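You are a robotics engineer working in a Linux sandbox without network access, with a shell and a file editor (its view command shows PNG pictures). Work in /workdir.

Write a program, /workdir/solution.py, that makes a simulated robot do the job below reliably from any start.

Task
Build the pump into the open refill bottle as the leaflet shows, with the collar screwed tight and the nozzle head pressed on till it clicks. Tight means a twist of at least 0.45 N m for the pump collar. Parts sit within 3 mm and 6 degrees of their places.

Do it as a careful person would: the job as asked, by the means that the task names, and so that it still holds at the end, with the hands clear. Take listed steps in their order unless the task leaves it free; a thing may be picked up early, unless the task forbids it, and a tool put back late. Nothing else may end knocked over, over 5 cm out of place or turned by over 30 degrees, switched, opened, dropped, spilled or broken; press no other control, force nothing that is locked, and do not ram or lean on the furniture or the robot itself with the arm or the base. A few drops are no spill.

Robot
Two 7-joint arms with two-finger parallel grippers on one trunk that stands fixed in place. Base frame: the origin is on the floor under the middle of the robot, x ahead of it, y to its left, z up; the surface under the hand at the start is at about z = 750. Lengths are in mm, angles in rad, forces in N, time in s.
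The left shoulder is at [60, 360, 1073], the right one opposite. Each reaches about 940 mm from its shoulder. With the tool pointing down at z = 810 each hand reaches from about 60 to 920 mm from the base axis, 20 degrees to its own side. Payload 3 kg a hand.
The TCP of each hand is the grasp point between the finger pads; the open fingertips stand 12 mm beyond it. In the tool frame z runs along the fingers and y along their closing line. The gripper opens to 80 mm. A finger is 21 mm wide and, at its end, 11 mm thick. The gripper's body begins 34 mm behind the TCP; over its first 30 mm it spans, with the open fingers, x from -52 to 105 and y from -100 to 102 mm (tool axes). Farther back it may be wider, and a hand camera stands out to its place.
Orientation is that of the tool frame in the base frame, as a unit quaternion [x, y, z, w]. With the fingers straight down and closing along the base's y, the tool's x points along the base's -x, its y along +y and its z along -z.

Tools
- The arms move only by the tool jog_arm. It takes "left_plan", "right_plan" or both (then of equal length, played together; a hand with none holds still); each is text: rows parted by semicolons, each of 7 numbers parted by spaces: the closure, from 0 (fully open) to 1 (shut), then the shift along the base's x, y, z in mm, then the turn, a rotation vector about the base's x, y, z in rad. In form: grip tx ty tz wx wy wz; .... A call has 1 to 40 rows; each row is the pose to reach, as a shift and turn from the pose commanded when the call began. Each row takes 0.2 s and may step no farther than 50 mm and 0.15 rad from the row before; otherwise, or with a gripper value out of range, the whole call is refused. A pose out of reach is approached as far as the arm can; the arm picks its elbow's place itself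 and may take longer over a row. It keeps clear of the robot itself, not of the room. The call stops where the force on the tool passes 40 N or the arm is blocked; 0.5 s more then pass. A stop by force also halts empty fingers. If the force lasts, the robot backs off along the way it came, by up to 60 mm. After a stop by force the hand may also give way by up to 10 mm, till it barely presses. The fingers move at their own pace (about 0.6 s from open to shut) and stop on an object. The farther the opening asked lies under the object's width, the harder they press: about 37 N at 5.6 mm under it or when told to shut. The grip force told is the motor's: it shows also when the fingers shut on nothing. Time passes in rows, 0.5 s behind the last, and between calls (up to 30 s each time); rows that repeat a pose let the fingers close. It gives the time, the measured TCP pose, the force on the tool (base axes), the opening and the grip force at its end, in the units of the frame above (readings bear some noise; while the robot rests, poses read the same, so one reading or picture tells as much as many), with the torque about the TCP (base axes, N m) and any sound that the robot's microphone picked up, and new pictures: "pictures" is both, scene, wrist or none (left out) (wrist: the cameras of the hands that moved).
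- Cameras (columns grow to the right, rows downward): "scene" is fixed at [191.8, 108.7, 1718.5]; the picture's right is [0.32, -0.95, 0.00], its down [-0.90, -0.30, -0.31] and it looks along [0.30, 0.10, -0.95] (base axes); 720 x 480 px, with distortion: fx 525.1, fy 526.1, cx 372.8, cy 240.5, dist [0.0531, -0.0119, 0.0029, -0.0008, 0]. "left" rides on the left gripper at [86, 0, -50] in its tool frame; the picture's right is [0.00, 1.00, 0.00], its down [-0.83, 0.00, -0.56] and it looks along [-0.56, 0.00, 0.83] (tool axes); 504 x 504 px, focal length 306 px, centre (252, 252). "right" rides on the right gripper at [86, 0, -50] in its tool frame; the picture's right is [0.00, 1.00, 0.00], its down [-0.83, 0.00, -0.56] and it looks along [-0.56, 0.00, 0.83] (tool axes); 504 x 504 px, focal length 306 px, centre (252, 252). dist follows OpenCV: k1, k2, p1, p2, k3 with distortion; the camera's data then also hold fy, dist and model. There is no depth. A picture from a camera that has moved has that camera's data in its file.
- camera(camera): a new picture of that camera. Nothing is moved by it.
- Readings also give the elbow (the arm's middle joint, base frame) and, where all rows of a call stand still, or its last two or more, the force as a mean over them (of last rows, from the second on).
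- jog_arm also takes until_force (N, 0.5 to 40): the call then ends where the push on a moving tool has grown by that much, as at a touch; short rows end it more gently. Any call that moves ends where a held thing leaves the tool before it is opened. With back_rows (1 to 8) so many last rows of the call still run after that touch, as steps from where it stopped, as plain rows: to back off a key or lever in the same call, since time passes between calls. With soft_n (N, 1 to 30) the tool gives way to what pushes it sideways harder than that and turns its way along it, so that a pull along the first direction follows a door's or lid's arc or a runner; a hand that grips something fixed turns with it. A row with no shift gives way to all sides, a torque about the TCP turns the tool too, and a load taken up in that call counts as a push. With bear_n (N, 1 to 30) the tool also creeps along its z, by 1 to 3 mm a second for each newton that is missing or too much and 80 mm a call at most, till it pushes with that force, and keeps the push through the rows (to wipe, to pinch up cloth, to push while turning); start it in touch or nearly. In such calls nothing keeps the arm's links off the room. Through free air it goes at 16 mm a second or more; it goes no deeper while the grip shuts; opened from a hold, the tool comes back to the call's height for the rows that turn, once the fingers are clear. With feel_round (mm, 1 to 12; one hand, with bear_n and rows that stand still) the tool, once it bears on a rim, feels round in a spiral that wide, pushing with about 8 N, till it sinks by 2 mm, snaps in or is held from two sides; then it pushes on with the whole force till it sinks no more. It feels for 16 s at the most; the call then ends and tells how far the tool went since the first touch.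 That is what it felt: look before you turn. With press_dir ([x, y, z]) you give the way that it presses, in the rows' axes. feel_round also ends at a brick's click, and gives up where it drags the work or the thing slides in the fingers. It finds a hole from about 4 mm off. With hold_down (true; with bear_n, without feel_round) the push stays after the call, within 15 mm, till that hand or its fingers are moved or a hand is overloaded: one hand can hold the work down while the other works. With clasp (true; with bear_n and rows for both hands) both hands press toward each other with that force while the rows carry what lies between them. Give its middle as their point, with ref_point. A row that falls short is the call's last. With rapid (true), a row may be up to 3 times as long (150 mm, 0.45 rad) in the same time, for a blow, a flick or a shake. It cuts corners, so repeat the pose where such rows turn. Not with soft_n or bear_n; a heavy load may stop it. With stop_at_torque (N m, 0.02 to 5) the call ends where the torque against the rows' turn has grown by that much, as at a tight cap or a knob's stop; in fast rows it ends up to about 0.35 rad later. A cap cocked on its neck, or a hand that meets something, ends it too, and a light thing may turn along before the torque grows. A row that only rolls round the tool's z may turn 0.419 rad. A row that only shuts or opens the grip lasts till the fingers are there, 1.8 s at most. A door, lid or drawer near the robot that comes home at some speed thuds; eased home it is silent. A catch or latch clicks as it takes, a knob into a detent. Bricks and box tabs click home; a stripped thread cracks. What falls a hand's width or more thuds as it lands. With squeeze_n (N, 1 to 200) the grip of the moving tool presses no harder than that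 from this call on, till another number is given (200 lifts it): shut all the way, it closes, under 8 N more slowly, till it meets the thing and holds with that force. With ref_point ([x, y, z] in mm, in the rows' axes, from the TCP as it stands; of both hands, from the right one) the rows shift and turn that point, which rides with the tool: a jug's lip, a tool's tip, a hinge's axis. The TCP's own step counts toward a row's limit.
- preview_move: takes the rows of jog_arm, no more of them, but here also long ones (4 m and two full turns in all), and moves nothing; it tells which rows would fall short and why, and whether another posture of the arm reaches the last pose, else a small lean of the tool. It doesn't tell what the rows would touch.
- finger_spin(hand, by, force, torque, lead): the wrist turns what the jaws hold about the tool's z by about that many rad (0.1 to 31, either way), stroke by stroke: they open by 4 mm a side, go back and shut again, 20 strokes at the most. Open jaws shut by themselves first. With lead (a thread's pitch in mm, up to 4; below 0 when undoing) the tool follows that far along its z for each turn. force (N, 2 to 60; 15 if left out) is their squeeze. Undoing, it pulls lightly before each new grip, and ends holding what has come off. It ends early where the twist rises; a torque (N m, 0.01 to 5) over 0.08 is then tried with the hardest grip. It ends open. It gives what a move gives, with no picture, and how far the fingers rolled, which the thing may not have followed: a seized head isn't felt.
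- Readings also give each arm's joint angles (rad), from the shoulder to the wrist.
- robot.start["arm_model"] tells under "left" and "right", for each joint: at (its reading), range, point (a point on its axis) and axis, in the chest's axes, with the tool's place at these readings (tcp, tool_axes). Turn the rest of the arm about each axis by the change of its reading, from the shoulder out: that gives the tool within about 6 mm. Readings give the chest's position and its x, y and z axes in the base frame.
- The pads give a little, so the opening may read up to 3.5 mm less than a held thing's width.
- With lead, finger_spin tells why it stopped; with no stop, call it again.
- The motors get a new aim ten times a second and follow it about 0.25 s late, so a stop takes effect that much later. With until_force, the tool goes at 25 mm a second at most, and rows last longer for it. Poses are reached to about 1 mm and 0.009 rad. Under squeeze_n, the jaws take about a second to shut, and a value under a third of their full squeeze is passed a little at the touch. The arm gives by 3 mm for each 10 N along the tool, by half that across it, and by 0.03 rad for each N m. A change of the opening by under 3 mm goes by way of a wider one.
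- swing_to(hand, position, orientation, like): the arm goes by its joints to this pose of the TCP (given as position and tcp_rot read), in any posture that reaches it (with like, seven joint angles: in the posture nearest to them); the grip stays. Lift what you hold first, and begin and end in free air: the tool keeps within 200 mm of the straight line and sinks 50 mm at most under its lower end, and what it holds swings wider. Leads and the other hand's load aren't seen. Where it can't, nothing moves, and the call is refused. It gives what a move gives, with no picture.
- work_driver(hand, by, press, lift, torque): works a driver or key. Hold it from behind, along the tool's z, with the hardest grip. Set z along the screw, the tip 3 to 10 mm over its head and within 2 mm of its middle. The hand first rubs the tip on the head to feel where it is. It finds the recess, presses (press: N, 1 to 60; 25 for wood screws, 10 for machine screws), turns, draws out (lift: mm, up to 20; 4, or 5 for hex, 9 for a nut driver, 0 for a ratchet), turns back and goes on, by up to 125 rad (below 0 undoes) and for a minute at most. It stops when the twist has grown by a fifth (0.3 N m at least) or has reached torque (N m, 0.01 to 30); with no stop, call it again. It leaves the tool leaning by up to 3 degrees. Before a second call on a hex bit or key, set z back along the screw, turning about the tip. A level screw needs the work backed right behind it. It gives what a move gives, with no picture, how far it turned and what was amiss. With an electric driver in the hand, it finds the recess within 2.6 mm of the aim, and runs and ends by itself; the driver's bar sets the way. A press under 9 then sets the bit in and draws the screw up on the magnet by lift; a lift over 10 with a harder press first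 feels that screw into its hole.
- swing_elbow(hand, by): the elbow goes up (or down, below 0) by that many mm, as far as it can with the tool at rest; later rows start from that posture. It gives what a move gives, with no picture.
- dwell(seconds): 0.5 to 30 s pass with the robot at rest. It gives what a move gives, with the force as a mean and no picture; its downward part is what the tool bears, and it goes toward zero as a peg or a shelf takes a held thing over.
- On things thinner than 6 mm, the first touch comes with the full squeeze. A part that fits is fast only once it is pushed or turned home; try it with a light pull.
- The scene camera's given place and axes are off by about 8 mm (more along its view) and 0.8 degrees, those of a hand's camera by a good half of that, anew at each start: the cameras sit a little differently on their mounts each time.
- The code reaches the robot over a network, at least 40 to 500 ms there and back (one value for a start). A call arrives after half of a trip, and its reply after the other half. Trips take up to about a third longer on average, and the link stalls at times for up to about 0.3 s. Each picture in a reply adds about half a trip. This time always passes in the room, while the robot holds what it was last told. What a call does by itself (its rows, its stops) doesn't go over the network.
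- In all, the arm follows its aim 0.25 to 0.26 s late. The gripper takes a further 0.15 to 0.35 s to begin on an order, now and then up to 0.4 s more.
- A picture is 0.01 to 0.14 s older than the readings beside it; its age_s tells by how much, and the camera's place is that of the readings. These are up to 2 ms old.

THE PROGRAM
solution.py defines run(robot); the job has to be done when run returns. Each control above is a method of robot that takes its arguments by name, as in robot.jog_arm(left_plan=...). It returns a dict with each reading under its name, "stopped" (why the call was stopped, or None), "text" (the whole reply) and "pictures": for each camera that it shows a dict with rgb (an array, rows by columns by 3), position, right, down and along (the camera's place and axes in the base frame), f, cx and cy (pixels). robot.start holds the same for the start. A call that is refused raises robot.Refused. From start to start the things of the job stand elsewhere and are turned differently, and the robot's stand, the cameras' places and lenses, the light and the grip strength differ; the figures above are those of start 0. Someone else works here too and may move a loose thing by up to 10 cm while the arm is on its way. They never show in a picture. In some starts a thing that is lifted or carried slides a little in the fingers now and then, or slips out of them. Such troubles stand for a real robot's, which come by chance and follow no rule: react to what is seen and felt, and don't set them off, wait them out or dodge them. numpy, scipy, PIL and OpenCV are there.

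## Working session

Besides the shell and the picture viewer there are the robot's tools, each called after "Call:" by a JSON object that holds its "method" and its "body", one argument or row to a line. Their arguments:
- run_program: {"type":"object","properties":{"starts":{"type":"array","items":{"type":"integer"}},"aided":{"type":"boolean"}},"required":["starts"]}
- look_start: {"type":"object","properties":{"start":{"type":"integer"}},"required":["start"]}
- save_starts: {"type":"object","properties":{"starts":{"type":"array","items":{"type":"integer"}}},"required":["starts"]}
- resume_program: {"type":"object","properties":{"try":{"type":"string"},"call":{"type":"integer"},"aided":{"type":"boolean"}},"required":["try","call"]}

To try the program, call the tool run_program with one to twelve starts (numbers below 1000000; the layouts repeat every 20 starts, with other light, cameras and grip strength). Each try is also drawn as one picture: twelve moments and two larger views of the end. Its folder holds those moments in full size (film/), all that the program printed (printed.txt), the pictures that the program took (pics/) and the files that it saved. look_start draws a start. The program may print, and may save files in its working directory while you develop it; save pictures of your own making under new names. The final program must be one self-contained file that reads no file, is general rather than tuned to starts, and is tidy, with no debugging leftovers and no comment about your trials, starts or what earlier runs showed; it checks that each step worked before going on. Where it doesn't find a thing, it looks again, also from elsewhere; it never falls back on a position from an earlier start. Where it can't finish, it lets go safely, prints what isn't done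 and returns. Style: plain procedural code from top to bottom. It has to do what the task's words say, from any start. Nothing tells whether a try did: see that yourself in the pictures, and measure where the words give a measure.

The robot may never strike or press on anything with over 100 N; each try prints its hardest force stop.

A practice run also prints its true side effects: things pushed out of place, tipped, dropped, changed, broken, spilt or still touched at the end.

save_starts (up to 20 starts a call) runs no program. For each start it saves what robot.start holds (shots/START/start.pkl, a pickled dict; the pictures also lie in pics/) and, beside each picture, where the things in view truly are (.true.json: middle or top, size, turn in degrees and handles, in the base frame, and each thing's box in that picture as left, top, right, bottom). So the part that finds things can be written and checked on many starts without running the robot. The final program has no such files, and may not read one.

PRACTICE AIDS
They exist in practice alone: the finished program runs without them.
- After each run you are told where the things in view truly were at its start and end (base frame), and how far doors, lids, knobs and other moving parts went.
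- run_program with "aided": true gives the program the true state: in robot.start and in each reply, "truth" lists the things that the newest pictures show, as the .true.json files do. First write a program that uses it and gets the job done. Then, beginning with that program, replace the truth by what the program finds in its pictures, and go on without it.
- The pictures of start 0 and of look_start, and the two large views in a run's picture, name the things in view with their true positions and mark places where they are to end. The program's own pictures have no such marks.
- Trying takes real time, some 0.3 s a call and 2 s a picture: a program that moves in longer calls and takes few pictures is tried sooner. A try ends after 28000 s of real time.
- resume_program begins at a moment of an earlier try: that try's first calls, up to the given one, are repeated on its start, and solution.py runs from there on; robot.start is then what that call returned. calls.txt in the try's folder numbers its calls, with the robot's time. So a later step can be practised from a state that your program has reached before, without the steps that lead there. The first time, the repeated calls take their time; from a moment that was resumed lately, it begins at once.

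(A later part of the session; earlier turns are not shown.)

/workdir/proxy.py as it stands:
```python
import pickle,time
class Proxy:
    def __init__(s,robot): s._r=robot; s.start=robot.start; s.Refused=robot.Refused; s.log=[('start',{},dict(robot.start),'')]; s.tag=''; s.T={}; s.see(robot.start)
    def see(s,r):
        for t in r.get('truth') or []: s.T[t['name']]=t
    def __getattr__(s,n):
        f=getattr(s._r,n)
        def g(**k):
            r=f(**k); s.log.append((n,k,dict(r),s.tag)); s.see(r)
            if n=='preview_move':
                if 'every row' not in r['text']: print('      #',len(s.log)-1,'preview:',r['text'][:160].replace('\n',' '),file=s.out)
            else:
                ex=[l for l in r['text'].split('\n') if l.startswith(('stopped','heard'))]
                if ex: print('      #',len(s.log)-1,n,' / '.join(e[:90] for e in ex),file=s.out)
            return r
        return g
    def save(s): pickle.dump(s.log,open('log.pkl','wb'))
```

Call:
{"method": "run_program", "body": {
  "starts": [42,44,46,55],
  "aided": true
}}

```text
start 42: the program ran to its end; ended at 225 s after 119 calls; force stops 0; side effects: none; picture: runs/015_start42/film.png
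truly, at the start (base frame, mm): pump barrel middle [490.0, 104.0, 782.0], turned -90.0 degrees; pump spring middle [632.0, -88.0, 770.0], turned 125.0 degrees; pump piston middle [321.0, -80.0, 757.0], turned -93.0 degrees; pump collar middle [419.0, -24.0, 774.0], turned 37.0 degrees; nozzle head middle [527.0, -210.0, 767.0], turned -63.0 degrees; bottle brush middle [478.0, -545.0, 812.0], turned -90.0 degrees; long peg middle [593.0, -485.0, 795.0], turned -90.0 degrees; short peg middle [518.0, -500.0, 780.0], turned -90.0 degrees; refill bottle middle [493.0, -21.0, 826.0], turned -90.0 degrees; washed cap middle [411.0, -485.0, 767.0], turned -90.0 degrees; pump leaflet middle [836.0, 44.0, 883.0], turned -99.0 degrees; long peg middle [593.0, -545.0, 795.0], turned -90.0 degrees; washed cap middle [411.0, -545.0, 767.0], turned -90.0 degrees; peg board middle [503.0, -545.0, 764.0], turned -90.0 degrees; pump board middle [483.0, -21.0, 766.0], turned -90.0 degrees; short peg middle [518.0, -590.0, 780.0], turned -90.0 degrees
truly, at the end (base frame, mm): pump barrel middle [492.0, -20.0, 839.0], turned 75.0 degrees; pump spring middle [492.0, -19.0, 880.0], turned 144.0 degrees; pump piston middle [321.0, -80.0, 757.0], turned -93.0 degrees; pump collar middle [419.0, -24.0, 774.0], turned 37.0 degrees; nozzle head middle [527.0, -210.0, 767.0], turned -63.0 degrees; refill bottle middle [493.0, -21.0, 826.0], turned -90.0 degrees; pump board middle [483.0, -21.0, 766.0], turned -90.0 degrees; lens box middle [408.0, 485.0, 759.0], turned -86.0 degrees; wipes box middle [513.0, 480.0, 758.0], turned -95.0 degrees; pump leaflet middle [836.0, 44.0, 883.0], turned -99.0 degrees; brown mailer right inner wall middle [446.0, 604.0, 751.0], turned to -0.0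 degrees (shut 90.0, open 0.0); brown mailer right wall top middle [446.0, 635.0, 751.0], turned to -0.0 degrees (shut 90.0, open 0.0)
truly, parts that move: brown mailer right inner wall turns from 90 (shut) to 0 (open) degrees: -0 at the start, -0 to -0 on the way, -0 at the end; brown mailer right wall top turns from 90 (shut) to 0 (open) degrees: -0 at the start, -0 to -0 on the way, -0 at the end
Traceback (most recent call last):
  File "/workdir/devrun.py", line 35, in run
    try: M.run(P)
         ~~~~~^^^
  File "/workdir/main.py", line 1276, in run
    build_in(job, left_to_do[0])
    ~~~~~~~~^^^^^^^^^^^^^^^^^^^^
  File "/workdir/main.py", line 1254, in build_in
    elif finish(job, name, hand):
         ~~~~~~^^^^^^^^^^^^^^^^^
  File "/workdir/devrun.py", line 22, in g
    try: r=f(job,*a,**k)
           ~^^^^^^^^^^^^
  File "/workdir/main.py", line 1229, in finish
    return spring_in_barrel(job, hand)
  File "/workdir/devrun.py", line 28, in g
    if fn in('find_part','fit_held','seen_in_bottle','spring_in_barrel') and INV[name] in P.T: t=P.T[INV[name]]; x=f'   TRUE {t["centre"]} t{t["tilt"]} y{t["yaw"]} z{t["foot_top_z"][0]}'
                                                                             ~~~^^^^^^
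KeyError: ''
['barrel', 'spring'] {'survey': 1, 'take': 2, 'check_hold': 2, 'lower_in': 2, 'screw_on': 0, 'press_home': 0, 'put_back': 0} real 327 cpu 75

start 44: the program ran to its end; ended at 341 s after 161 calls; force stops 0; side effects: none; picture: runs/015_start44/film.png
truly, at the start (base frame, mm): pump barrel middle [640.0, 204.0, 782.0], turned -90.0 degrees; pump spring middle [580.0, 259.0, 776.0], turned 145.0 degrees; pump piston middle [586.0, 115.0, 782.0], turned -35.0 degrees; pump collar middle [741.0, 67.0, 774.0], turned 143.0 degrees; nozzle head middle [512.0, 158.0, 767.0], turned 127.0 degrees; refill bottle middle [643.0, 79.0, 826.0], turned -90.0 degrees; pump board middle [633.0, 79.0, 766.0], turned -90.0 degrees; lens box middle [558.0, 585.0, 759.0], turned -86.0 degrees
truly, at the end (base frame, mm): pump barrel middle [642.0, 80.0, 839.0], turned -61.0 degrees; pump piston middle [586.0, 115.0, 782.0], turned -35.0 degrees; pump collar middle [741.0, 67.0, 774.0], turned 143.0 degrees; nozzle head middle [512.0, 158.0, 767.0], turned 127.0 degrees; refill bottle middle [643.0, 79.0, 826.0], turned -90.0 degrees; pump board middle [633.0, 79.0, 766.0], turned -90.0 degrees; pump leaflet middle [905.0, 173.0, 883.0], turned -88.0 degrees; bottle brush middle [628.0, -445.0, 812.0], turned -90.0 degrees; washed cap middle [561.0, -385.0, 767.0], turned -90.0 degrees; washed cap middle [561.0, -445.0, 767.0], turned -90.0 degrees; washed cap middle [561.0, -505.0, 767.0], turned -90.0 degrees; short peg middle [668.0, -400.0, 780.0], turned -90.0 degrees
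truly, parts that move: brown mailer right inner wall turns from 90 (shut) to 0 (open) degrees: -0 at the start, -0 to -0 on the way, -0 at the end
Traceback (most recent call last):
  File "/workdir/devrun.py", line 35, in run
    try: M.run(P)
         ~~~~~^^^
  File "/workdir/main.py", line 1276, in run
    build_in(job, left_to_do[0])
    ~~~~~~~~^^^^^^^^^^^^^^^^^^^^
  File "/workdir/main.py", line 1254, in build_in
    elif finish(job, name, hand):
         ~~~~~~^^^^^^^^^^^^^^^^^
  File "/workdir/devrun.py", line 22, in g
    try: r=f(job,*a,**k)
           ~^^^^^^^^^^^^
  File "/workdir/main.py", line 1229, in finish
    return spring_in_barrel(job, hand)
  File "/workdir/devrun.py", line 28, in g
    if fn in('find_part','fit_held','seen_in_bottle','spring_in_barrel') and INV[name] in P.T: t=P.T[INV[name]]; x=f'   TRUE {t["centre"]} t{t["tilt"]} y{t["yaw"]} z{t["foot_top_z"][0]}'
                                                                             ~~~^^^^^^
KeyError: ''
['barrel', 'spring'] {'survey': 2, 'take': 3, 'check_hold': 2, 'lower_in': 2, 'screw_on': 0, 'press_home': 0, 'put_back': 0} real 429 cpu 115

start 46: the program ran to its end; ended at 239 s after 113 calls; force stops 0; side effects: none; picture: runs/015_start46/film.png
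truly, at the start (base frame, mm): pump barrel middle [490.0, 104.0, 782.0], turned -90.0 degrees; pump spring middle [541.0, 150.0, 776.0], turned -30.0 degrees; pump piston middle [645.0, -35.0, 757.0], turned -89.0 degrees; pump collar middle [474.0, -164.0, 774.0], turned 86.0 degrees; nozzle head middle [384.0, -222.0, 767.0], turned -126.0 degrees; pump leaflet middle [824.0, 66.0, 883.0], turned -101.0 degrees; refill bottle middle [493.0, -21.0, 826.0], turned -90.0 degrees; bottle brush middle [478.0, -545.0, 812.0], turned -90.0 degrees; washed cap middle [411.0, -485.0, 767.0], turned -90.0 degrees; long peg middle [593.0, -485.0, 795.0], turned -90.0 degrees; short peg middle [518.0, -500.0, 780.0], turned -90.0 degrees; wipes box middle [513.0, 480.0, 758.0], turned -95.0 degrees; pump board middle [483.0, -21.0, 766.0], turned -90.0 degrees; washed cap middle [411.0, -545.0, 767.0], turned -90.0 degrees
truly, at the end (base frame, mm): pump barrel middle [493.0, -21.0, 839.0], turned 77.0 degrees; pump spring middle [495.0, -20.0, 880.0], turned 15.0 degrees; pump piston middle [645.0, -35.0, 757.0], turned -89.0 degrees; pump collar middle [474.0, -164.0, 774.0], turned 86.0 degrees; nozzle head middle [384.0, -222.0, 767.0], turned -126.0 degrees; refill bottle middle [493.0, -21.0, 826.0], turned -90.0 degrees; pump board middle [483.0, -21.0, 766.0], turned -90.0 degrees; bottle brush middle [478.0, -545.0, 812.0], turned -90.0 degrees; washed cap middle [411.0, -485.0, 767.0], turned -90.0 degrees; pump leaflet middle [824.0, 66.0, 883.0], turned -101.0 degrees; short peg middle [518.0, -500.0, 780.0], turned -90.0 degrees; washed cap middle [411.0, -545.0, 767.0], turned -90.0 degrees; long peg middle [593.0, -485.0, 795.0], turned -90.0 degrees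; washed cap middle [411.0, -605.0, 767.0], turned -90.0 degrees; long peg middle [593.0, -545.0, 795.0], turned -90.0 degrees; peg board middle [503.0, -545.0, 764.0], turned -90.0 degrees
truly, parts that move: brown mailer right inner wall turns from 90 (shut) to 0 (open) degrees: -0 at the start, -0 to -0 on the way, -0 at the end; brown mailer right wall top turns from 90 (shut) to 0 (open) degrees: -0 at the start, -0 to -0 on the way, -0 at the end
Traceback (most recent call last):
  File "/workdir/devrun.py", line 35, in run
    try: M.run(P)
         ~~~~~^^^
  File "/workdir/main.py", line 1276, in run
    build_in(job, left_to_do[0])
    ~~~~~~~~^^^^^^^^^^^^^^^^^^^^
  File "/workdir/main.py", line 1254, in build_in
    elif finish(job, name, hand):
         ~~~~~~^^^^^^^^^^^^^^^^^
  File "/workdir/devrun.py", line 22, in g
    try: r=f(job,*a,**k)
           ~^^^^^^^^^^^^
  File "/workdir/main.py", line 1229, in finish
    return spring_in_barrel(job, hand)
  File "/workdir/devrun.py", line 28, in g
    if fn in('find_part','fit_held','seen_in_bottle','spring_in_barrel') and INV[name] in P.T: t=P.T[INV[name]]; x=f'   TRUE {t["centre"]} t{t["tilt"]} y{t["yaw"]} z{t["foot_top_z"][0]}'
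                                                                             ~~~^^^^^^
KeyError: ''
['barrel', 'spring'] {'survey': 1, 'take': 2, 'check_hold': 2, 'lower_in': 2, 'screw_on': 0, 'press_home': 0, 'put_back': 0} real 322 cpu 72

start 55: the program ran to its end; ended at 225 s after 109 calls; force stops 0; side effects: none; picture: runs/015_start55/film.png
truly, at the start (base frame, mm): pump barrel middle [590.0, 204.0, 782.0], turned -90.0 degrees; pump spring middle [579.0, -199.0, 770.0], turned 138.0 degrees; pump piston middle [554.0, -73.0, 782.0], turned 30.0 degrees; pump collar middle [659.0, 111.0, 774.0], turned 164.0 degrees; nozzle head middle [440.0, -36.0, 762.0], turned -122.0 degrees; refill bottle middle [593.0, 79.0, 826.0], turned -90.0 degrees; pump board middle [583.0, 79.0, 766.0], turned -90.0 degrees; long peg middle [693.0, -385.0, 795.0], turned -90.0 degrees; bottle brush middle [578.0, -445.0, 812.0], turned -90.0 degrees; short peg middle [618.0, -400.0, 780.0], turned -90.0 degrees; long peg middle [693.0, -445.0, 795.0], turned -90.0 degrees; washed cap middle [511.0, -385.0, 767.0], turned -90.0 degrees; pump leaflet middle [851.0, 9.0, 883.0], turned -95.0 degrees; peg board middle [603.0, -445.0, 764.0], turned -90.0 degrees; long peg middle [693.0, -505.0, 795.0], turned -90.0 degrees
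truly, at the end (base frame, mm): pump barrel middle [592.0, 79.0, 839.0], turned 45.0 degrees; pump spring middle [593.0, 80.0, 880.0], turned 139.0 degrees; pump piston middle [554.0, -73.0, 782.0], turned 30.0 degrees; pump collar middle [659.0, 111.0, 774.0], turned 164.0 degrees; nozzle head middle [440.0, -36.0, 762.0], turned -122.0 degrees; refill bottle middle [593.0, 79.0, 826.0], turned -90.0 degrees; pump board middle [583.0, 79.0, 766.0], turned -90.0 degrees; pump leaflet middle [851.0, 9.0, 883.0], turned -95.0 degrees; lens box middle [508.0, 585.0, 759.0], turned -86.0 degrees
Traceback (most recent call last):
  File "/workdir/devrun.py", line 35, in run
    try: M.run(P)
         ~~~~~^^^
  File "/workdir/main.py", line 1276, in run
    build_in(job, left_to_do[0])
    ~~~~~~~~^^^^^^^^^^^^^^^^^^^^
  File "/workdir/main.py", line 1254, in build_in
    elif finish(job, name, hand):
         ~~~~~~^^^^^^^^^^^^^^^^^
  File "/workdir/devrun.py", line 22, in g
    try: r=f(job,*a,**k)
           ~^^^^^^^^^^^^
  File "/workdir/main.py", line 1229, in finish
    return spring_in_barrel(job, hand)
  File "/workdir/devrun.py", line 28, in g
    if fn in('find_part','fit_held','seen_in_bottle','spring_in_barrel') and INV[name] in P.T: t=P.T[INV[name]]; x=f'   TRUE {t["centre"]} t{t["tilt"]} y{t["yaw"]} z{t["foot_top_z"][0]}'
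                                                                             ~~~^^^^^^
KeyError: ''
['barrel', 'spring'] {'survey': 1, 'take': 2, 'check_hold': 2, 'lower_in': 2, 'screw_on': 0, 'press_home': 0, 'put_back': 0} real 312 cpu 71
```

```bash
cd /workdir; cat build.py devrun.py; wc -l src/*.py; cat src/10_head.py src/20_geometry.py src/30_motion.py
```

```text
import glob
open('/workdir/main.py','w').write(''.join(open(f).read() for f in sorted(glob.glob('/workdir/src/*.py'))).rstrip()+'\n')
"""Runs main.py with logging; truth (if aided) is only logged."""
import main as M, numpy as np, time, traceback, functools, pickle
from proxy import Proxy
from truthlib import tpose,NAMES
INV={v:k for k,v in NAMES.items()}
np.set_printoptions(precision=1,suppress=True,linewidth=200)
def short(v):
    if isinstance(v,np.ndarray) and v.shape==(4,4): return f'{v[:3,3]} t{np.degrees(M.tilt_of(v)):.1f} y{np.degrees(M.yaw_of(v)):.0f}'
    if isinstance(v,(float,np.floating)): return f'{v:.2f}'
    if isinstance(v,tuple): return ', '.join(short(x) for x in v)
    if isinstance(v,list): return f'[{len(v)}]'
    return str(v)
def run(robot,hook=None):
    t0=time.time(); P=Proxy(robot); out=open('dev.txt','w'); P.out=out; depth=[0]; J=[]; count={}
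    def wrap(fn,enter=False):
        f=getattr(M,fn)
        @functools.wraps(f)
        def g(job,*a,**k):
            J[:]=[job]; name=next((x for x in a if isinstance(x,str) and x in M.ORDER),job.hold.name if job.hold else ''); old=P.tag
            count[fn]=count.get(fn,0)+1
            if enter: P.tag=f'{name} {fn}'; out.write(f'{"  "*depth[0]}> {fn} {name} #{len(P.log)} {job.reading["time_s"]:.0f}s\n'); depth[0]+=1
            try: r=f(job,*a,**k)
            finally: depth[0]-=enter; P.tag=old
            x=''
            if fn in('find_opening','finish'): x=f'axis {job.axis}'
            if fn in('lower_in',): h=job.hold; x=f'foot {(M.tool_of(job,h.hand)@h.held)[:3,3]} clicked {job.clicked}'
            if fn=='take' and job.hold: x=f'{job.hold.hand} w{job.reading[job.hold.hand+"_grip_width"]} f{job.reading[job.hold.hand+"_grasp_force"]}'
            if fn in('find_part','fit_held','seen_in_bottle','spring_in_barrel') and INV[name] in P.T: t=P.T[INV[name]]; x=f'   TRUE {t["centre"]} t{t["tilt"]} y{t["yaw"]} z{t["foot_top_z"][0]}'
            if fn in('fit_held','take','seen_in_bottle','survey'): P.log.append(('job',dict(fn=fn,name=name),dict(board=job.board,mount=dict(job.mount),leaflet=job.leaflet,loose=dict(job.loose),axis=job.axis,built=list(job.built),held=job.hold.held if job.hold else None,result=r),P.tag))
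            out.write(f'{"  "*depth[0]}{fn} {name}: {short(r)} {x}\n'); out.flush(); return r
        setattr(M,fn,g)
    for fn in ('survey','take','put_back','carry','check_hold','lower_in','seen_in_bottle','spring_in_barrel','screw_on','press_home','locate_board'): wrap(fn,True)
    for fn in ('calibrate','find_leaflet','find_part','fit_held','find_opening','finish','is_straight','approach'): wrap(fn)
    if hook: hook(M,P)
    try: M.run(P)
    except Exception: traceback.print_exc(); traceback.print_exc(file=out)
    finally:
        P.save(); out.close()
        print(J[0].built,{k:count.get(k,0) for k in ('survey','take','check_hold','lower_in','screw_on','press_home','put_back')},f'real {time.time()-t0:.0f} cpu {time.process_time():.0f}')
   74 src/10_head.py
  255 src/20_geometry.py
   93 src/30_motion.py
  198 src/40_vision.py
  147 src/45_parts.py
   88 src/47_search.py
   96 src/50_plan.py
  331 src/60_task.py
 1282 total
"""Builds the pump into the refill bottle: barrel, spring, piston, collar, nozzle head.

Poses are 4 x 4 matrices in the base frame, in mm. A part's frame has its origin at the end
that goes in first and its z along the part's axis; the nozzle head's x runs along its spout.
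"""
from functools import cache
from itertools import islice, product
from types import SimpleNamespace

import cv2
import numpy as np
from numpy import pi, radians
from numpy.linalg import inv, norm
from scipy.ndimage import gaussian_filter1d, map_coordinates
from scipy.optimize import least_squares
from scipy.spatial import ConvexHull, cKDTree
from scipy.spatial.transform import Rotation

HANDS = ("left", "right")
SIDE = {"left": 1, "right": -1}
ORDER = ("barrel", "spring", "piston", "collar", "head")
TABLE_Z = 750.0
BOARD_Z = 756.0
BOARD_HALF = np.array([125.0, 200.0])
BOTTLE_ON_BOARD = np.array([10.0, 0.0])
NECK_Z = 896.0
SPOUT_ON_BOARD = radians(-91.5)
TWIST = 0.6
HOVER = 60.0
LEAFLET_WIDTH = 420.0
WRIST_RADIUS = 66.0

# along a part's axis: its length, where it is gripped, and the place that has to meet its opening
LENGTH = {"barrel": 150.0, "spring": 40.0, "piston": 52.0, "collar": 36.0, "head": 22.5}
GRIP_AT = {"barrel": 149.5, "spring": 38.0, "piston": 42.0, "collar": 33.0, "head": 22.0}
GUIDE_AT = {"barrel": 125.0, "spring": 0.0, "piston": 0.0, "collar": 33.0, "head": 0.0}
WIDTH = {"barrel": 22.0, "spring": 14.5, "piston": 9.6, "collar": 28.7, "head": 29.5}
SQUEEZE = {"barrel": 40, "spring": 25, "piston": 30, "collar": 35, "head": 40}
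MOST_TILT = {"barrel": 0.03, "spring": 0.05, "piston": 0.035, "collar": 0.06, "head": 0.045}

# heights of a part's foot: looked at over the bottle, about to engage, deep enough to be let go, pushed for, at home
VIEW_Z = {"barrel": 920.0, "spring": 940.0, "piston": 940.0, "collar": 990.0, "head": 984.0}
ENGAGE_Z = {"barrel": 816.0, "spring": 919.0, "piston": 919.0, "collar": 921.0, "head": 957.0}
RELEASE_Z = {"barrel": 771.0, "spring": 900.0, "piston": 904.0, "collar": 902.0, "head": 944.0}
PUSH_Z = {"barrel": 758.0, "spring": 891.0, "piston": 896.0, "collar": 884.0, "head": 928.0}
SEAT_Z = {"barrel": 764.0, "spring": 860.0, "piston": 900.0, "collar": 882.0, "head": 940.5}

# the convex pieces of each part, as heights and radii along its axis
PROFILE = {
    "barrel": [[(0, 3), (85, 3)], [(85, 3), (95, 11), (133, 11)], [(132.7, 17.5), (134.3, 17.5)], [(134, 11), (150, 11)]],
    "spring": [[(0.5, 7.25), (39.5, 7.25)]],
    "piston": [[(0, 7.3), (1.5, 8.1), (12, 8.1)], [(12, 4.9), (50.4, 4.9), (52, 4)]],
    "collar": [[(0, 21), (16.4, 21), (18, 18.5)], [(17, 14.35), (34.4, 14.35), (36, 13)]],
    "head": [[(0, 12.3), (19, 12.3)], [(19, 14.8), (21.8, 14.8), (22.5, 1)]],
}
# cuts through the spout: distance from the axis, height, radius, droop
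SPOUT = [(10, 19, 3.5, 0), (34.4, 18.2, 2.9, 0.3), (41.6, 15, 2.25, 0.6)]
# how a part can come to rest: tilt and spin about its axis in degrees, height over the floor
STANCES = {
    "barrel": [(90, 0, 8.5), (84, 0, 0)],
    "spring": [(0, 0, 0), (90, 0, 0)],
    "piston": [(0, 0, 0), (94, 0, 0)],
    "collar": [(0, 0, 0), (95, 0, 0), (180, 0, 0)],
    "head": [(0, 0, 0), (85, -17, 0), (85, 197, 0), (180, 0, 0)],
}
# places to look from, for the left hand: aim on the board, distance, yaw and lean in degrees
WIDE_LOOKS = [(0, 110, 450, 0, -20), (60, 110, 400, -15, -10), (0, 30, 390, -90, -5), (0, 40, 400, -170, -20), (0, 40, 360, 45, 0)]
NEAR_LOOKS = [(x, y, 340, yaw, -15) for x, y in ((-120, 270), (130, 270), (130, 50), (-120, 50)) for yaw in (20, -60)]


class Trouble(Exception):
    """A step that cannot be finished."""


# ---------------------------------------------------------------- geometry

def shift(x=0.0, y=0.0, z=0.0):
    pose = np.eye(4)
    pose[:3, 3] = x, y, z
    return pose


def turn(x=0.0, y=0.0, z=0.0):
    pose = np.eye(4)
    pose[:3, :3] = cv2.Rodrigues(np.array([x, y, z], float))[0]
    return pose


def turn_between(a, b):
    """The rotation vector, in base axes, that turns pose a into pose b."""
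    return cv2.Rodrigues(b[:3, :3] @ a[:3, :3].T)[0].ravel()


def placed(pose, points):
    return np.asarray(points, float) @ pose[:3, :3].T + pose[:3, 3]


def put_at(place, pose):
    moved = pose.copy()
    moved[:3, 3] = place
    return moved


def pointing(yaw, lean=0.0):
    """The tool pointing down, leant away from its camera's side, then turned about the vertical."""
    return turn(z=yaw) @ turn(y=pi - lean)


def tilt_of(pose):
    return np.arccos(np.clip(pose[2, 2], -1, 1))


def yaw_of(pose):
    return np.arctan2(pose[1, 0], pose[0, 0])


def wrapped(angle):
    return (angle + pi) % (2 * pi) - pi


def ring(radius, z, count=36):
    angles = np.arange(count) * 2 * pi / count
    return np.c_[radius * np.cos(angles), radius * np.sin(angles), np.full(count, float(z))]


def corners_of(xs, ys, zs):
    return np.stack(np.meshgrid(xs, ys, zs, indexing="ij"), axis=-1).reshape(-1, 3).astype(float)


def box_skin(xs, ys, zs, gap=14.0):
    """Points on the faces of a box."""
    axes = [np.linspace(lo, hi, int(np.ceil(abs(hi - lo) / gap)) + 1) for lo, hi in (xs, ys, zs)]
    grid = corners_of(*axes)
    return grid[np.any([np.isin(grid[:, k], axes[k][[0, -1]]) for k in range(3)], axis=0)]


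@cache
def part_discs(name):
    """Level discs that fill out a part: middle and radius."""
    discs = [(0, 0, z, np.interp(z, *np.transpose(piece))) for piece in PROFILE[name]
             for z in np.linspace(piece[0][0], piece[-1][0], int((piece[-1][0] - piece[0][0]) / 12) + 2)]
    return np.array(discs + [(reach, 0, z, 3.5) for reach in (20, 30, 40) for z in (14, 21) if name == "head"])


@cache
def part_skin(name):
    """Points on the surface of a part."""
    return np.vstack([ring(radius, z, 12) + [x, y, 0] for x, y, z, radius in part_discs(name)])


@cache
def finger_skin(opening):
    half = opening / 2
    finger = np.vstack([box_skin((-10.5, 10.5), (half, half + 11), (-8, 12), 7),
                        box_skin((-10.5, 10.5), (half + 4, half + 20), (-21, -14), 11),
                        box_skin((-10.5, 10.5), (half, half + 27), (-34, -28), 11)])
    return np.vstack([finger, finger * [1, -1, 1]])


BODY_SKIN = np.vstack([
    box_skin((-20, 20), (-102, 102), (-45, -34)),
    box_skin((-30, 30), (-102, 102), (-100, -55)),
    box_skin((-52, -30), (-16, 16), (-90, -45)),
    box_skin((67, 105), (-20, 20), (-68, -34)),
    box_skin((30, 70), (-6, 6), (-95, -62)),
    *(ring(47, z, 16) for z in (-105, -130, -155))])
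BULGE_SKIN = np.vstack([box_skin((-28, 28), (30, 94), (-155, -105)), box_skin((-12, 12), (-104, -45), (-120, -105))])
HAND_SKIN = {hand: np.vstack([BODY_SKIN, BULGE_SKIN * [1, SIDE[hand], 1]]) for hand in HANDS}
LENS = shift(86, 0, -50) @ turn(y=-np.arctan2(0.5612, 0.8277)) @ turn(z=pi / 2)


# ---------------------------------------------------------------- what stands in the way

def floor_under(job, points):
    """Height of the board or the table under each point."""
    on_board = (abs(placed(inv(job.board), points)[..., :2]) < BOARD_HALF + 2).all(axis=-1)
    return np.where(on_board, BOARD_Z, TABLE_Z)


def obstacles(job, but=None):
    """Upright blocks in the board's frame: middle x and y, half sizes, rounding, top."""
    x, y = BOTTLE_ON_BOARD
    blocks = [(x, y, 36, 57, 0, 781), (x, y, 11, 33, 15, 855), (x, y, 8, 26, 15, 868), (x, y, 2, 12, 18, 876),
              (x, y, 0, 0, 21, 918 if job.built else NECK_Z),
              (-41, 125, 4, 15, 0, 781), (52, 125, 4, 7, 0, 781), (-71, -95, 0, 0, 12, 763), (-71, -155, 0, 0, 13, 763)]
    if "piston" in job.built:
        blocks.append((x, y, 0, 0, 7, 953))
    if "head" in job.built:
        blocks.append((x, y - 14, 0, 16, 15, 964))
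    for name, pose in job.loose.items():
        if name != but:
            middles, radii = placed(inv(job.board) @ pose, part_discs(name)[:, :3]), part_discs(name)[:, 3]
            blocks += [(x, y, 0, 0, radius, z + radius * np.sin(tilt_of(pose))) for (x, y, z), radius in zip(middles, radii)]
    return np.array(blocks, float)


def leaflet_gap(job, points):
    """How far each point keeps from the leaflet, which leans back from its foot."""
    x, y, z = np.moveaxis(placed(inv(job.leaflet), points) - [0, 0, TABLE_Z], -1, 0)
    return np.max([0.34 * z - 0.94 * x - 3, abs(y) - LEAFLET_WIDTH / 2 - 8, z - 270], axis=0)


def room(job, points, blocks):
    """How far the nearest of the points keeps from the blocks and from the leaflet."""
    local = placed(inv(job.board), points)
    beside = abs(local[:, None, :2] - blocks[:, :2]) - blocks[:, 2:4]
    beside = norm(np.maximum(beside, 0), axis=2) + np.minimum(beside.max(axis=2), 0) - blocks[:, 4]
    above = local[:, None, 2] - blocks[:, 5]
    gaps = np.hypot(np.maximum(beside, 0), np.maximum(above, 0)) + np.minimum(np.maximum(beside, above), 0)
    return min(gaps.min(), leaflet_gap(job, points).min())


def hand_room(job, hand, tool, opening, blocks):
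    """The clearance of a hand at this pose."""
    body = placed(tool, HAND_SKIN[hand])
    return min(room(job, np.vstack([body, placed(tool, finger_skin(opening))]), blocks),
               (body[:, 2] - floor_under(job, body)).min())


def wrist_room(job, hand, joints, blocks):
    wrist = wrist_points(job, hand, joints)
    return min(room(job, wrist, blocks) - WRIST_RADIUS, wrist[:, 2].min() - TABLE_Z - 2 * WRIST_RADIUS)


def other_arm_room(job, hand, tool, joints):
    """The clearance between this arm, in this posture, and the other one where it stands."""
    other = other_of(hand)
    theirs = (placed(tool_of(job, other), np.vstack([HAND_SKIN[other], finger_skin(40)])),
              wrist_points(job, other, joints_of(job, other)))
    ours = (placed(tool, np.vstack([HAND_SKIN[hand], finger_skin(80)])), wrist_points(job, hand, joints))
    return min(cKDTree(theirs[a]).query(ours[b])[0].min() - (a + b) * WRIST_RADIUS for a in (0, 1) for b in (0, 1))


# ---------------------------------------------------------------- the arms

def other_of(hand):
    return HANDS[1 - HANDS.index(hand)]


def joints_of(job, hand):
    return np.array(job.reading[hand + "_joint angles"])


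def reading_pose(reading, hand):
    tool = shift(*reading[hand + "_position"])
    tool[:3, :3] = Rotation.from_quat(reading[hand + "_tcp_rot"]).as_matrix()
    return tool


def tool_of(job, hand):
    return reading_pose(job.reading, hand)


def arm_chain(job, hand, joints):
    """The tool's pose, and a point and the axis of each joint, at these joint angles."""
    model = job.robot.start["arm_model"][hand]
    link = shift(*job.robot.start["chest position"])
    link[:3, :3] = np.transpose(job.robot.start["chest axes"])
    points, axes = [], []
    for point, axis, angle in zip(np.array(model["point"]), np.array(model["axis"]), joints - model["at"]):
        points.append(placed(link, point))
        axes.append(link[:3, :3] @ axis)
        step = turn(*axis * angle)
        step[:3, 3] = point - step[:3, :3] @ point
        link = link @ step
    tool = shift(*model["tcp"])
    tool[:3, :3] = np.transpose(model["tool_axes"])
    return link @ tool, np.array(points), np.array(axes)


def follow(job, hand, joints, poses, spare=0.0):
    """The joint angles at each pose of a path, or None where the arm cannot follow it."""
    low, high = np.transpose(job.robot.start["arm_model"][hand]["range"])
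    low, high = low + [0.1, 0.1, 0.1, 0.5, 0.1, 0.1, 0.12] + spare, high - 0.12 - spare
    postures = []
    for pose in poses:
        for _ in range(12):
            tool, points, axes = arm_chain(job, hand, joints)
            error = np.r_[(pose - tool)[:3, 3] / 300, turn_between(tool, pose)]
            if abs(error).max() < 0.01:
                break
            slopes = np.r_[np.cross(axes, tool[:3, 3] - points).T / 300, axes.T]
            step = slopes.T @ np.linalg.solve(slopes @ slopes.T + 1e-3 * np.eye(6), error)
            joints = np.clip(joints + step * min(1, 0.4 / abs(step).max()), low, high)
        else:
            return None
        postures.append(joints)
    return postures


def wrist_points(job, hand, joints):
    """Middles of balls that fill the forearm, the cap on its inner side and the wrist."""
    tool, points, axes = arm_chain(job, hand, joints)
    forearm = points[5] + np.outer(np.arange(0, 351, 70), SIDE[hand] * axes[4])
    return np.vstack([points[3], forearm, forearm[:3] - 75 * SIDE[hand] * axes[5], placed(tool, [(0, 0, -207), (0, 0, -235)])])


def glide(start, goal, long_way=False, step=40.0, step_turn=0.13):
    """Evenly spaced poses from start to goal; the turn about the vertical may go the long way round."""
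    x, y, z, w = Rotation.from_rotvec(turn_between(start, goal)).as_quat()
    spin = wrapped(2 * np.arctan2(z, w))
    swing = turn_between(turn(z=spin) @ start, goal)
    swing = placed(turn(z=-spin), swing)
    if long_way:
        spin -= 2 * pi * np.sign(spin)
    count = int(np.ceil(max(norm((goal - start)[:3, 3]) / step, np.hypot(spin, norm(swing)) / step_turn, 0.01)))
    return [put_at((start + (goal - start) * part)[:3, 3], turn(z=spin * part) @ turn(*swing * part) @ start)
            for part in np.arange(1, count + 1) / count]


def reaches(job, hand, goal):
    """The joint angles at the goal, coming from the resting pose, or None."""
    for long_way in (False, True):
        postures = follow(job, hand, job.rest_joints[hand], glide(resting(hand), goal, long_way, 150, 0.5), 0.08)
        if postures:
            return postures[-1]
    return None


def can_go_on(job, hand, goal, blocks):
    """Whether the arm, as it stands, can take the tool straight to the goal with its wrist clear."""
    postures = follow(job, hand, joints_of(job, hand), glide(tool_of(job, hand), goal))
    return bool(postures) and wrist_room(job, hand, postures[-1], blocks) > 0


def resting(hand):
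    return shift(400, SIDE[hand] * 400, 1130) @ pointing(-SIDE[hand] * radians(45))


# ---------------------------------------------------------------- moving

def rows_of(job, hand, start, poses):
    """The poses as a plan of shifts and turns from the start pose."""
    closure = np.clip(1 - job.opening[hand] / 80, 0, 1)
    rows, before = [], np.zeros(3)
    for pose in poses:
        spin = turn_between(start, pose)
        further = spin * (1 - 2 * pi / max(norm(spin), 1e-6))
        before = min(spin, further, key=lambda choice: norm(choice - before))
        rows.append(" ".join(f"{value:.4f}" for value in (closure, *(pose - start)[:3, 3], *before)))
    return {hand + "_plan": ";".join(rows)}


def jog(job, hand, poses, **options):
    """Takes the tool through the poses; False if the robot stopped it."""
    start = tool_of(job, hand)
    while poses:
        count = next((k for k, pose in enumerate(poses[:40]) if norm(turn_between(start, pose)) > 2.9), 40)
        job.reading = job.robot.jog_arm(**rows_of(job, hand, start, poses[:count]), **options)
        if job.reading["stopped"]:
            return False
        start, poses = poses[:count][-1], poses[count:]
    return True


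def move(job, hand, goal, step=25.0, **options):
    """A straight move; False if the robot stopped it."""
    return jog(job, hand, glide(tool_of(job, hand), goal, step=step) + [goal], **options)


def rise(job, hand, height, step=25.0, **options):
    return move(job, hand, shift(z=height) @ tool_of(job, hand), step, **options)


def set_grip(job, hand, opening, **options):
    job.opening[hand] = opening
    jog(job, hand, [tool_of(job, hand)] * 4, **options)


def settle(job, hand, goal, point=(0, 0, 0)):
    """Small shifts until a point that rides with the tool is where the goal pose puts it."""
    for gain in (1.0, 0.7, 0.7, 0.7):
        tool = tool_of(job, hand)
        error = placed(goal, point) - placed(tool, point)
        if norm(error[:2]) < 0.4 and abs(error[2]) < 0.8:
            break
        move(job, hand, shift(*gain * error) @ tool, 8)


def route(job, hand, goal, load):
    """A path up, across and down to the goal that keeps the arm and its load clear, or None."""
    start, blocks = tool_of(job, hand), obstacles(job)
    opening = round(job.reading[hand + "_grip_width"])
    for height, long_way in product((0, 900, 960, 1010, 1060, 1110, 1160), (False, True)):
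        up, over = (shift(z=max(0, height - pose[2, 3])) @ pose for pose in (start, goal))
        first, across = glide(start, up)[:99 * (height > start[2, 3])], glide(up, over, long_way)
        if any(hand_room(job, hand, pose, opening, blocks) < 15 for pose in across):
            continue
        if load is not None and any(room(job, placed(pose, load), blocks) < 8
                                    or placed(pose, load)[:, 2].min() < BOARD_Z + 10 for pose in across):
            continue
        path = first + across + glide(over, goal, step=25)
        postures = follow(job, hand, joints_of(job, hand), path)
        if postures and all(wrist_room(job, hand, joints, blocks) > 0 and other_arm_room(job, hand, pose, joints) > 15
                            for pose, joints in zip(path, postures)):
            sparse = path[::-len(path) // 40][::-1]
            if "every row is in reach" in job.robot.preview_move(**rows_of(job, hand, start, sparse))["text"]:
                return path
    return None


def travel(job, hand, goal, load=None, **options):
    """Goes to the goal by a clear path; False if there is none or the tool does not arrive."""
    path = route(job, hand, goal, load)
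    if path is None or not jog(job, hand, path + [goal], **options):
        return False
    tool = tool_of(job, hand)
    return norm((goal - tool)[:3, 3]) < 8 and norm(turn_between(tool, goal)) < 0.05


def park(job, hand):
    if norm((resting(hand) - tool_of(job, hand))[:3, 3]) > 10 and not travel(job, hand, resting(hand)):
        rise(job, hand, max(0, 1080 - tool_of(job, hand)[2, 3]))
        job.reading = job.robot.swing_to(hand=hand, position=list(resting(hand)[:3, 3]), like=list(job.rest_joints[hand]),
                                         orientation=list(Rotation.from_matrix(resting(hand)[:3, :3]).as_quat()))


def facing(target, distance, yaw, lean):
    """The tool pose at which the hand's camera has the target in the middle of its picture."""
    return put_at(target, pointing(yaw, lean) @ LENS) @ shift(z=-distance) @ inv(LENS)
```

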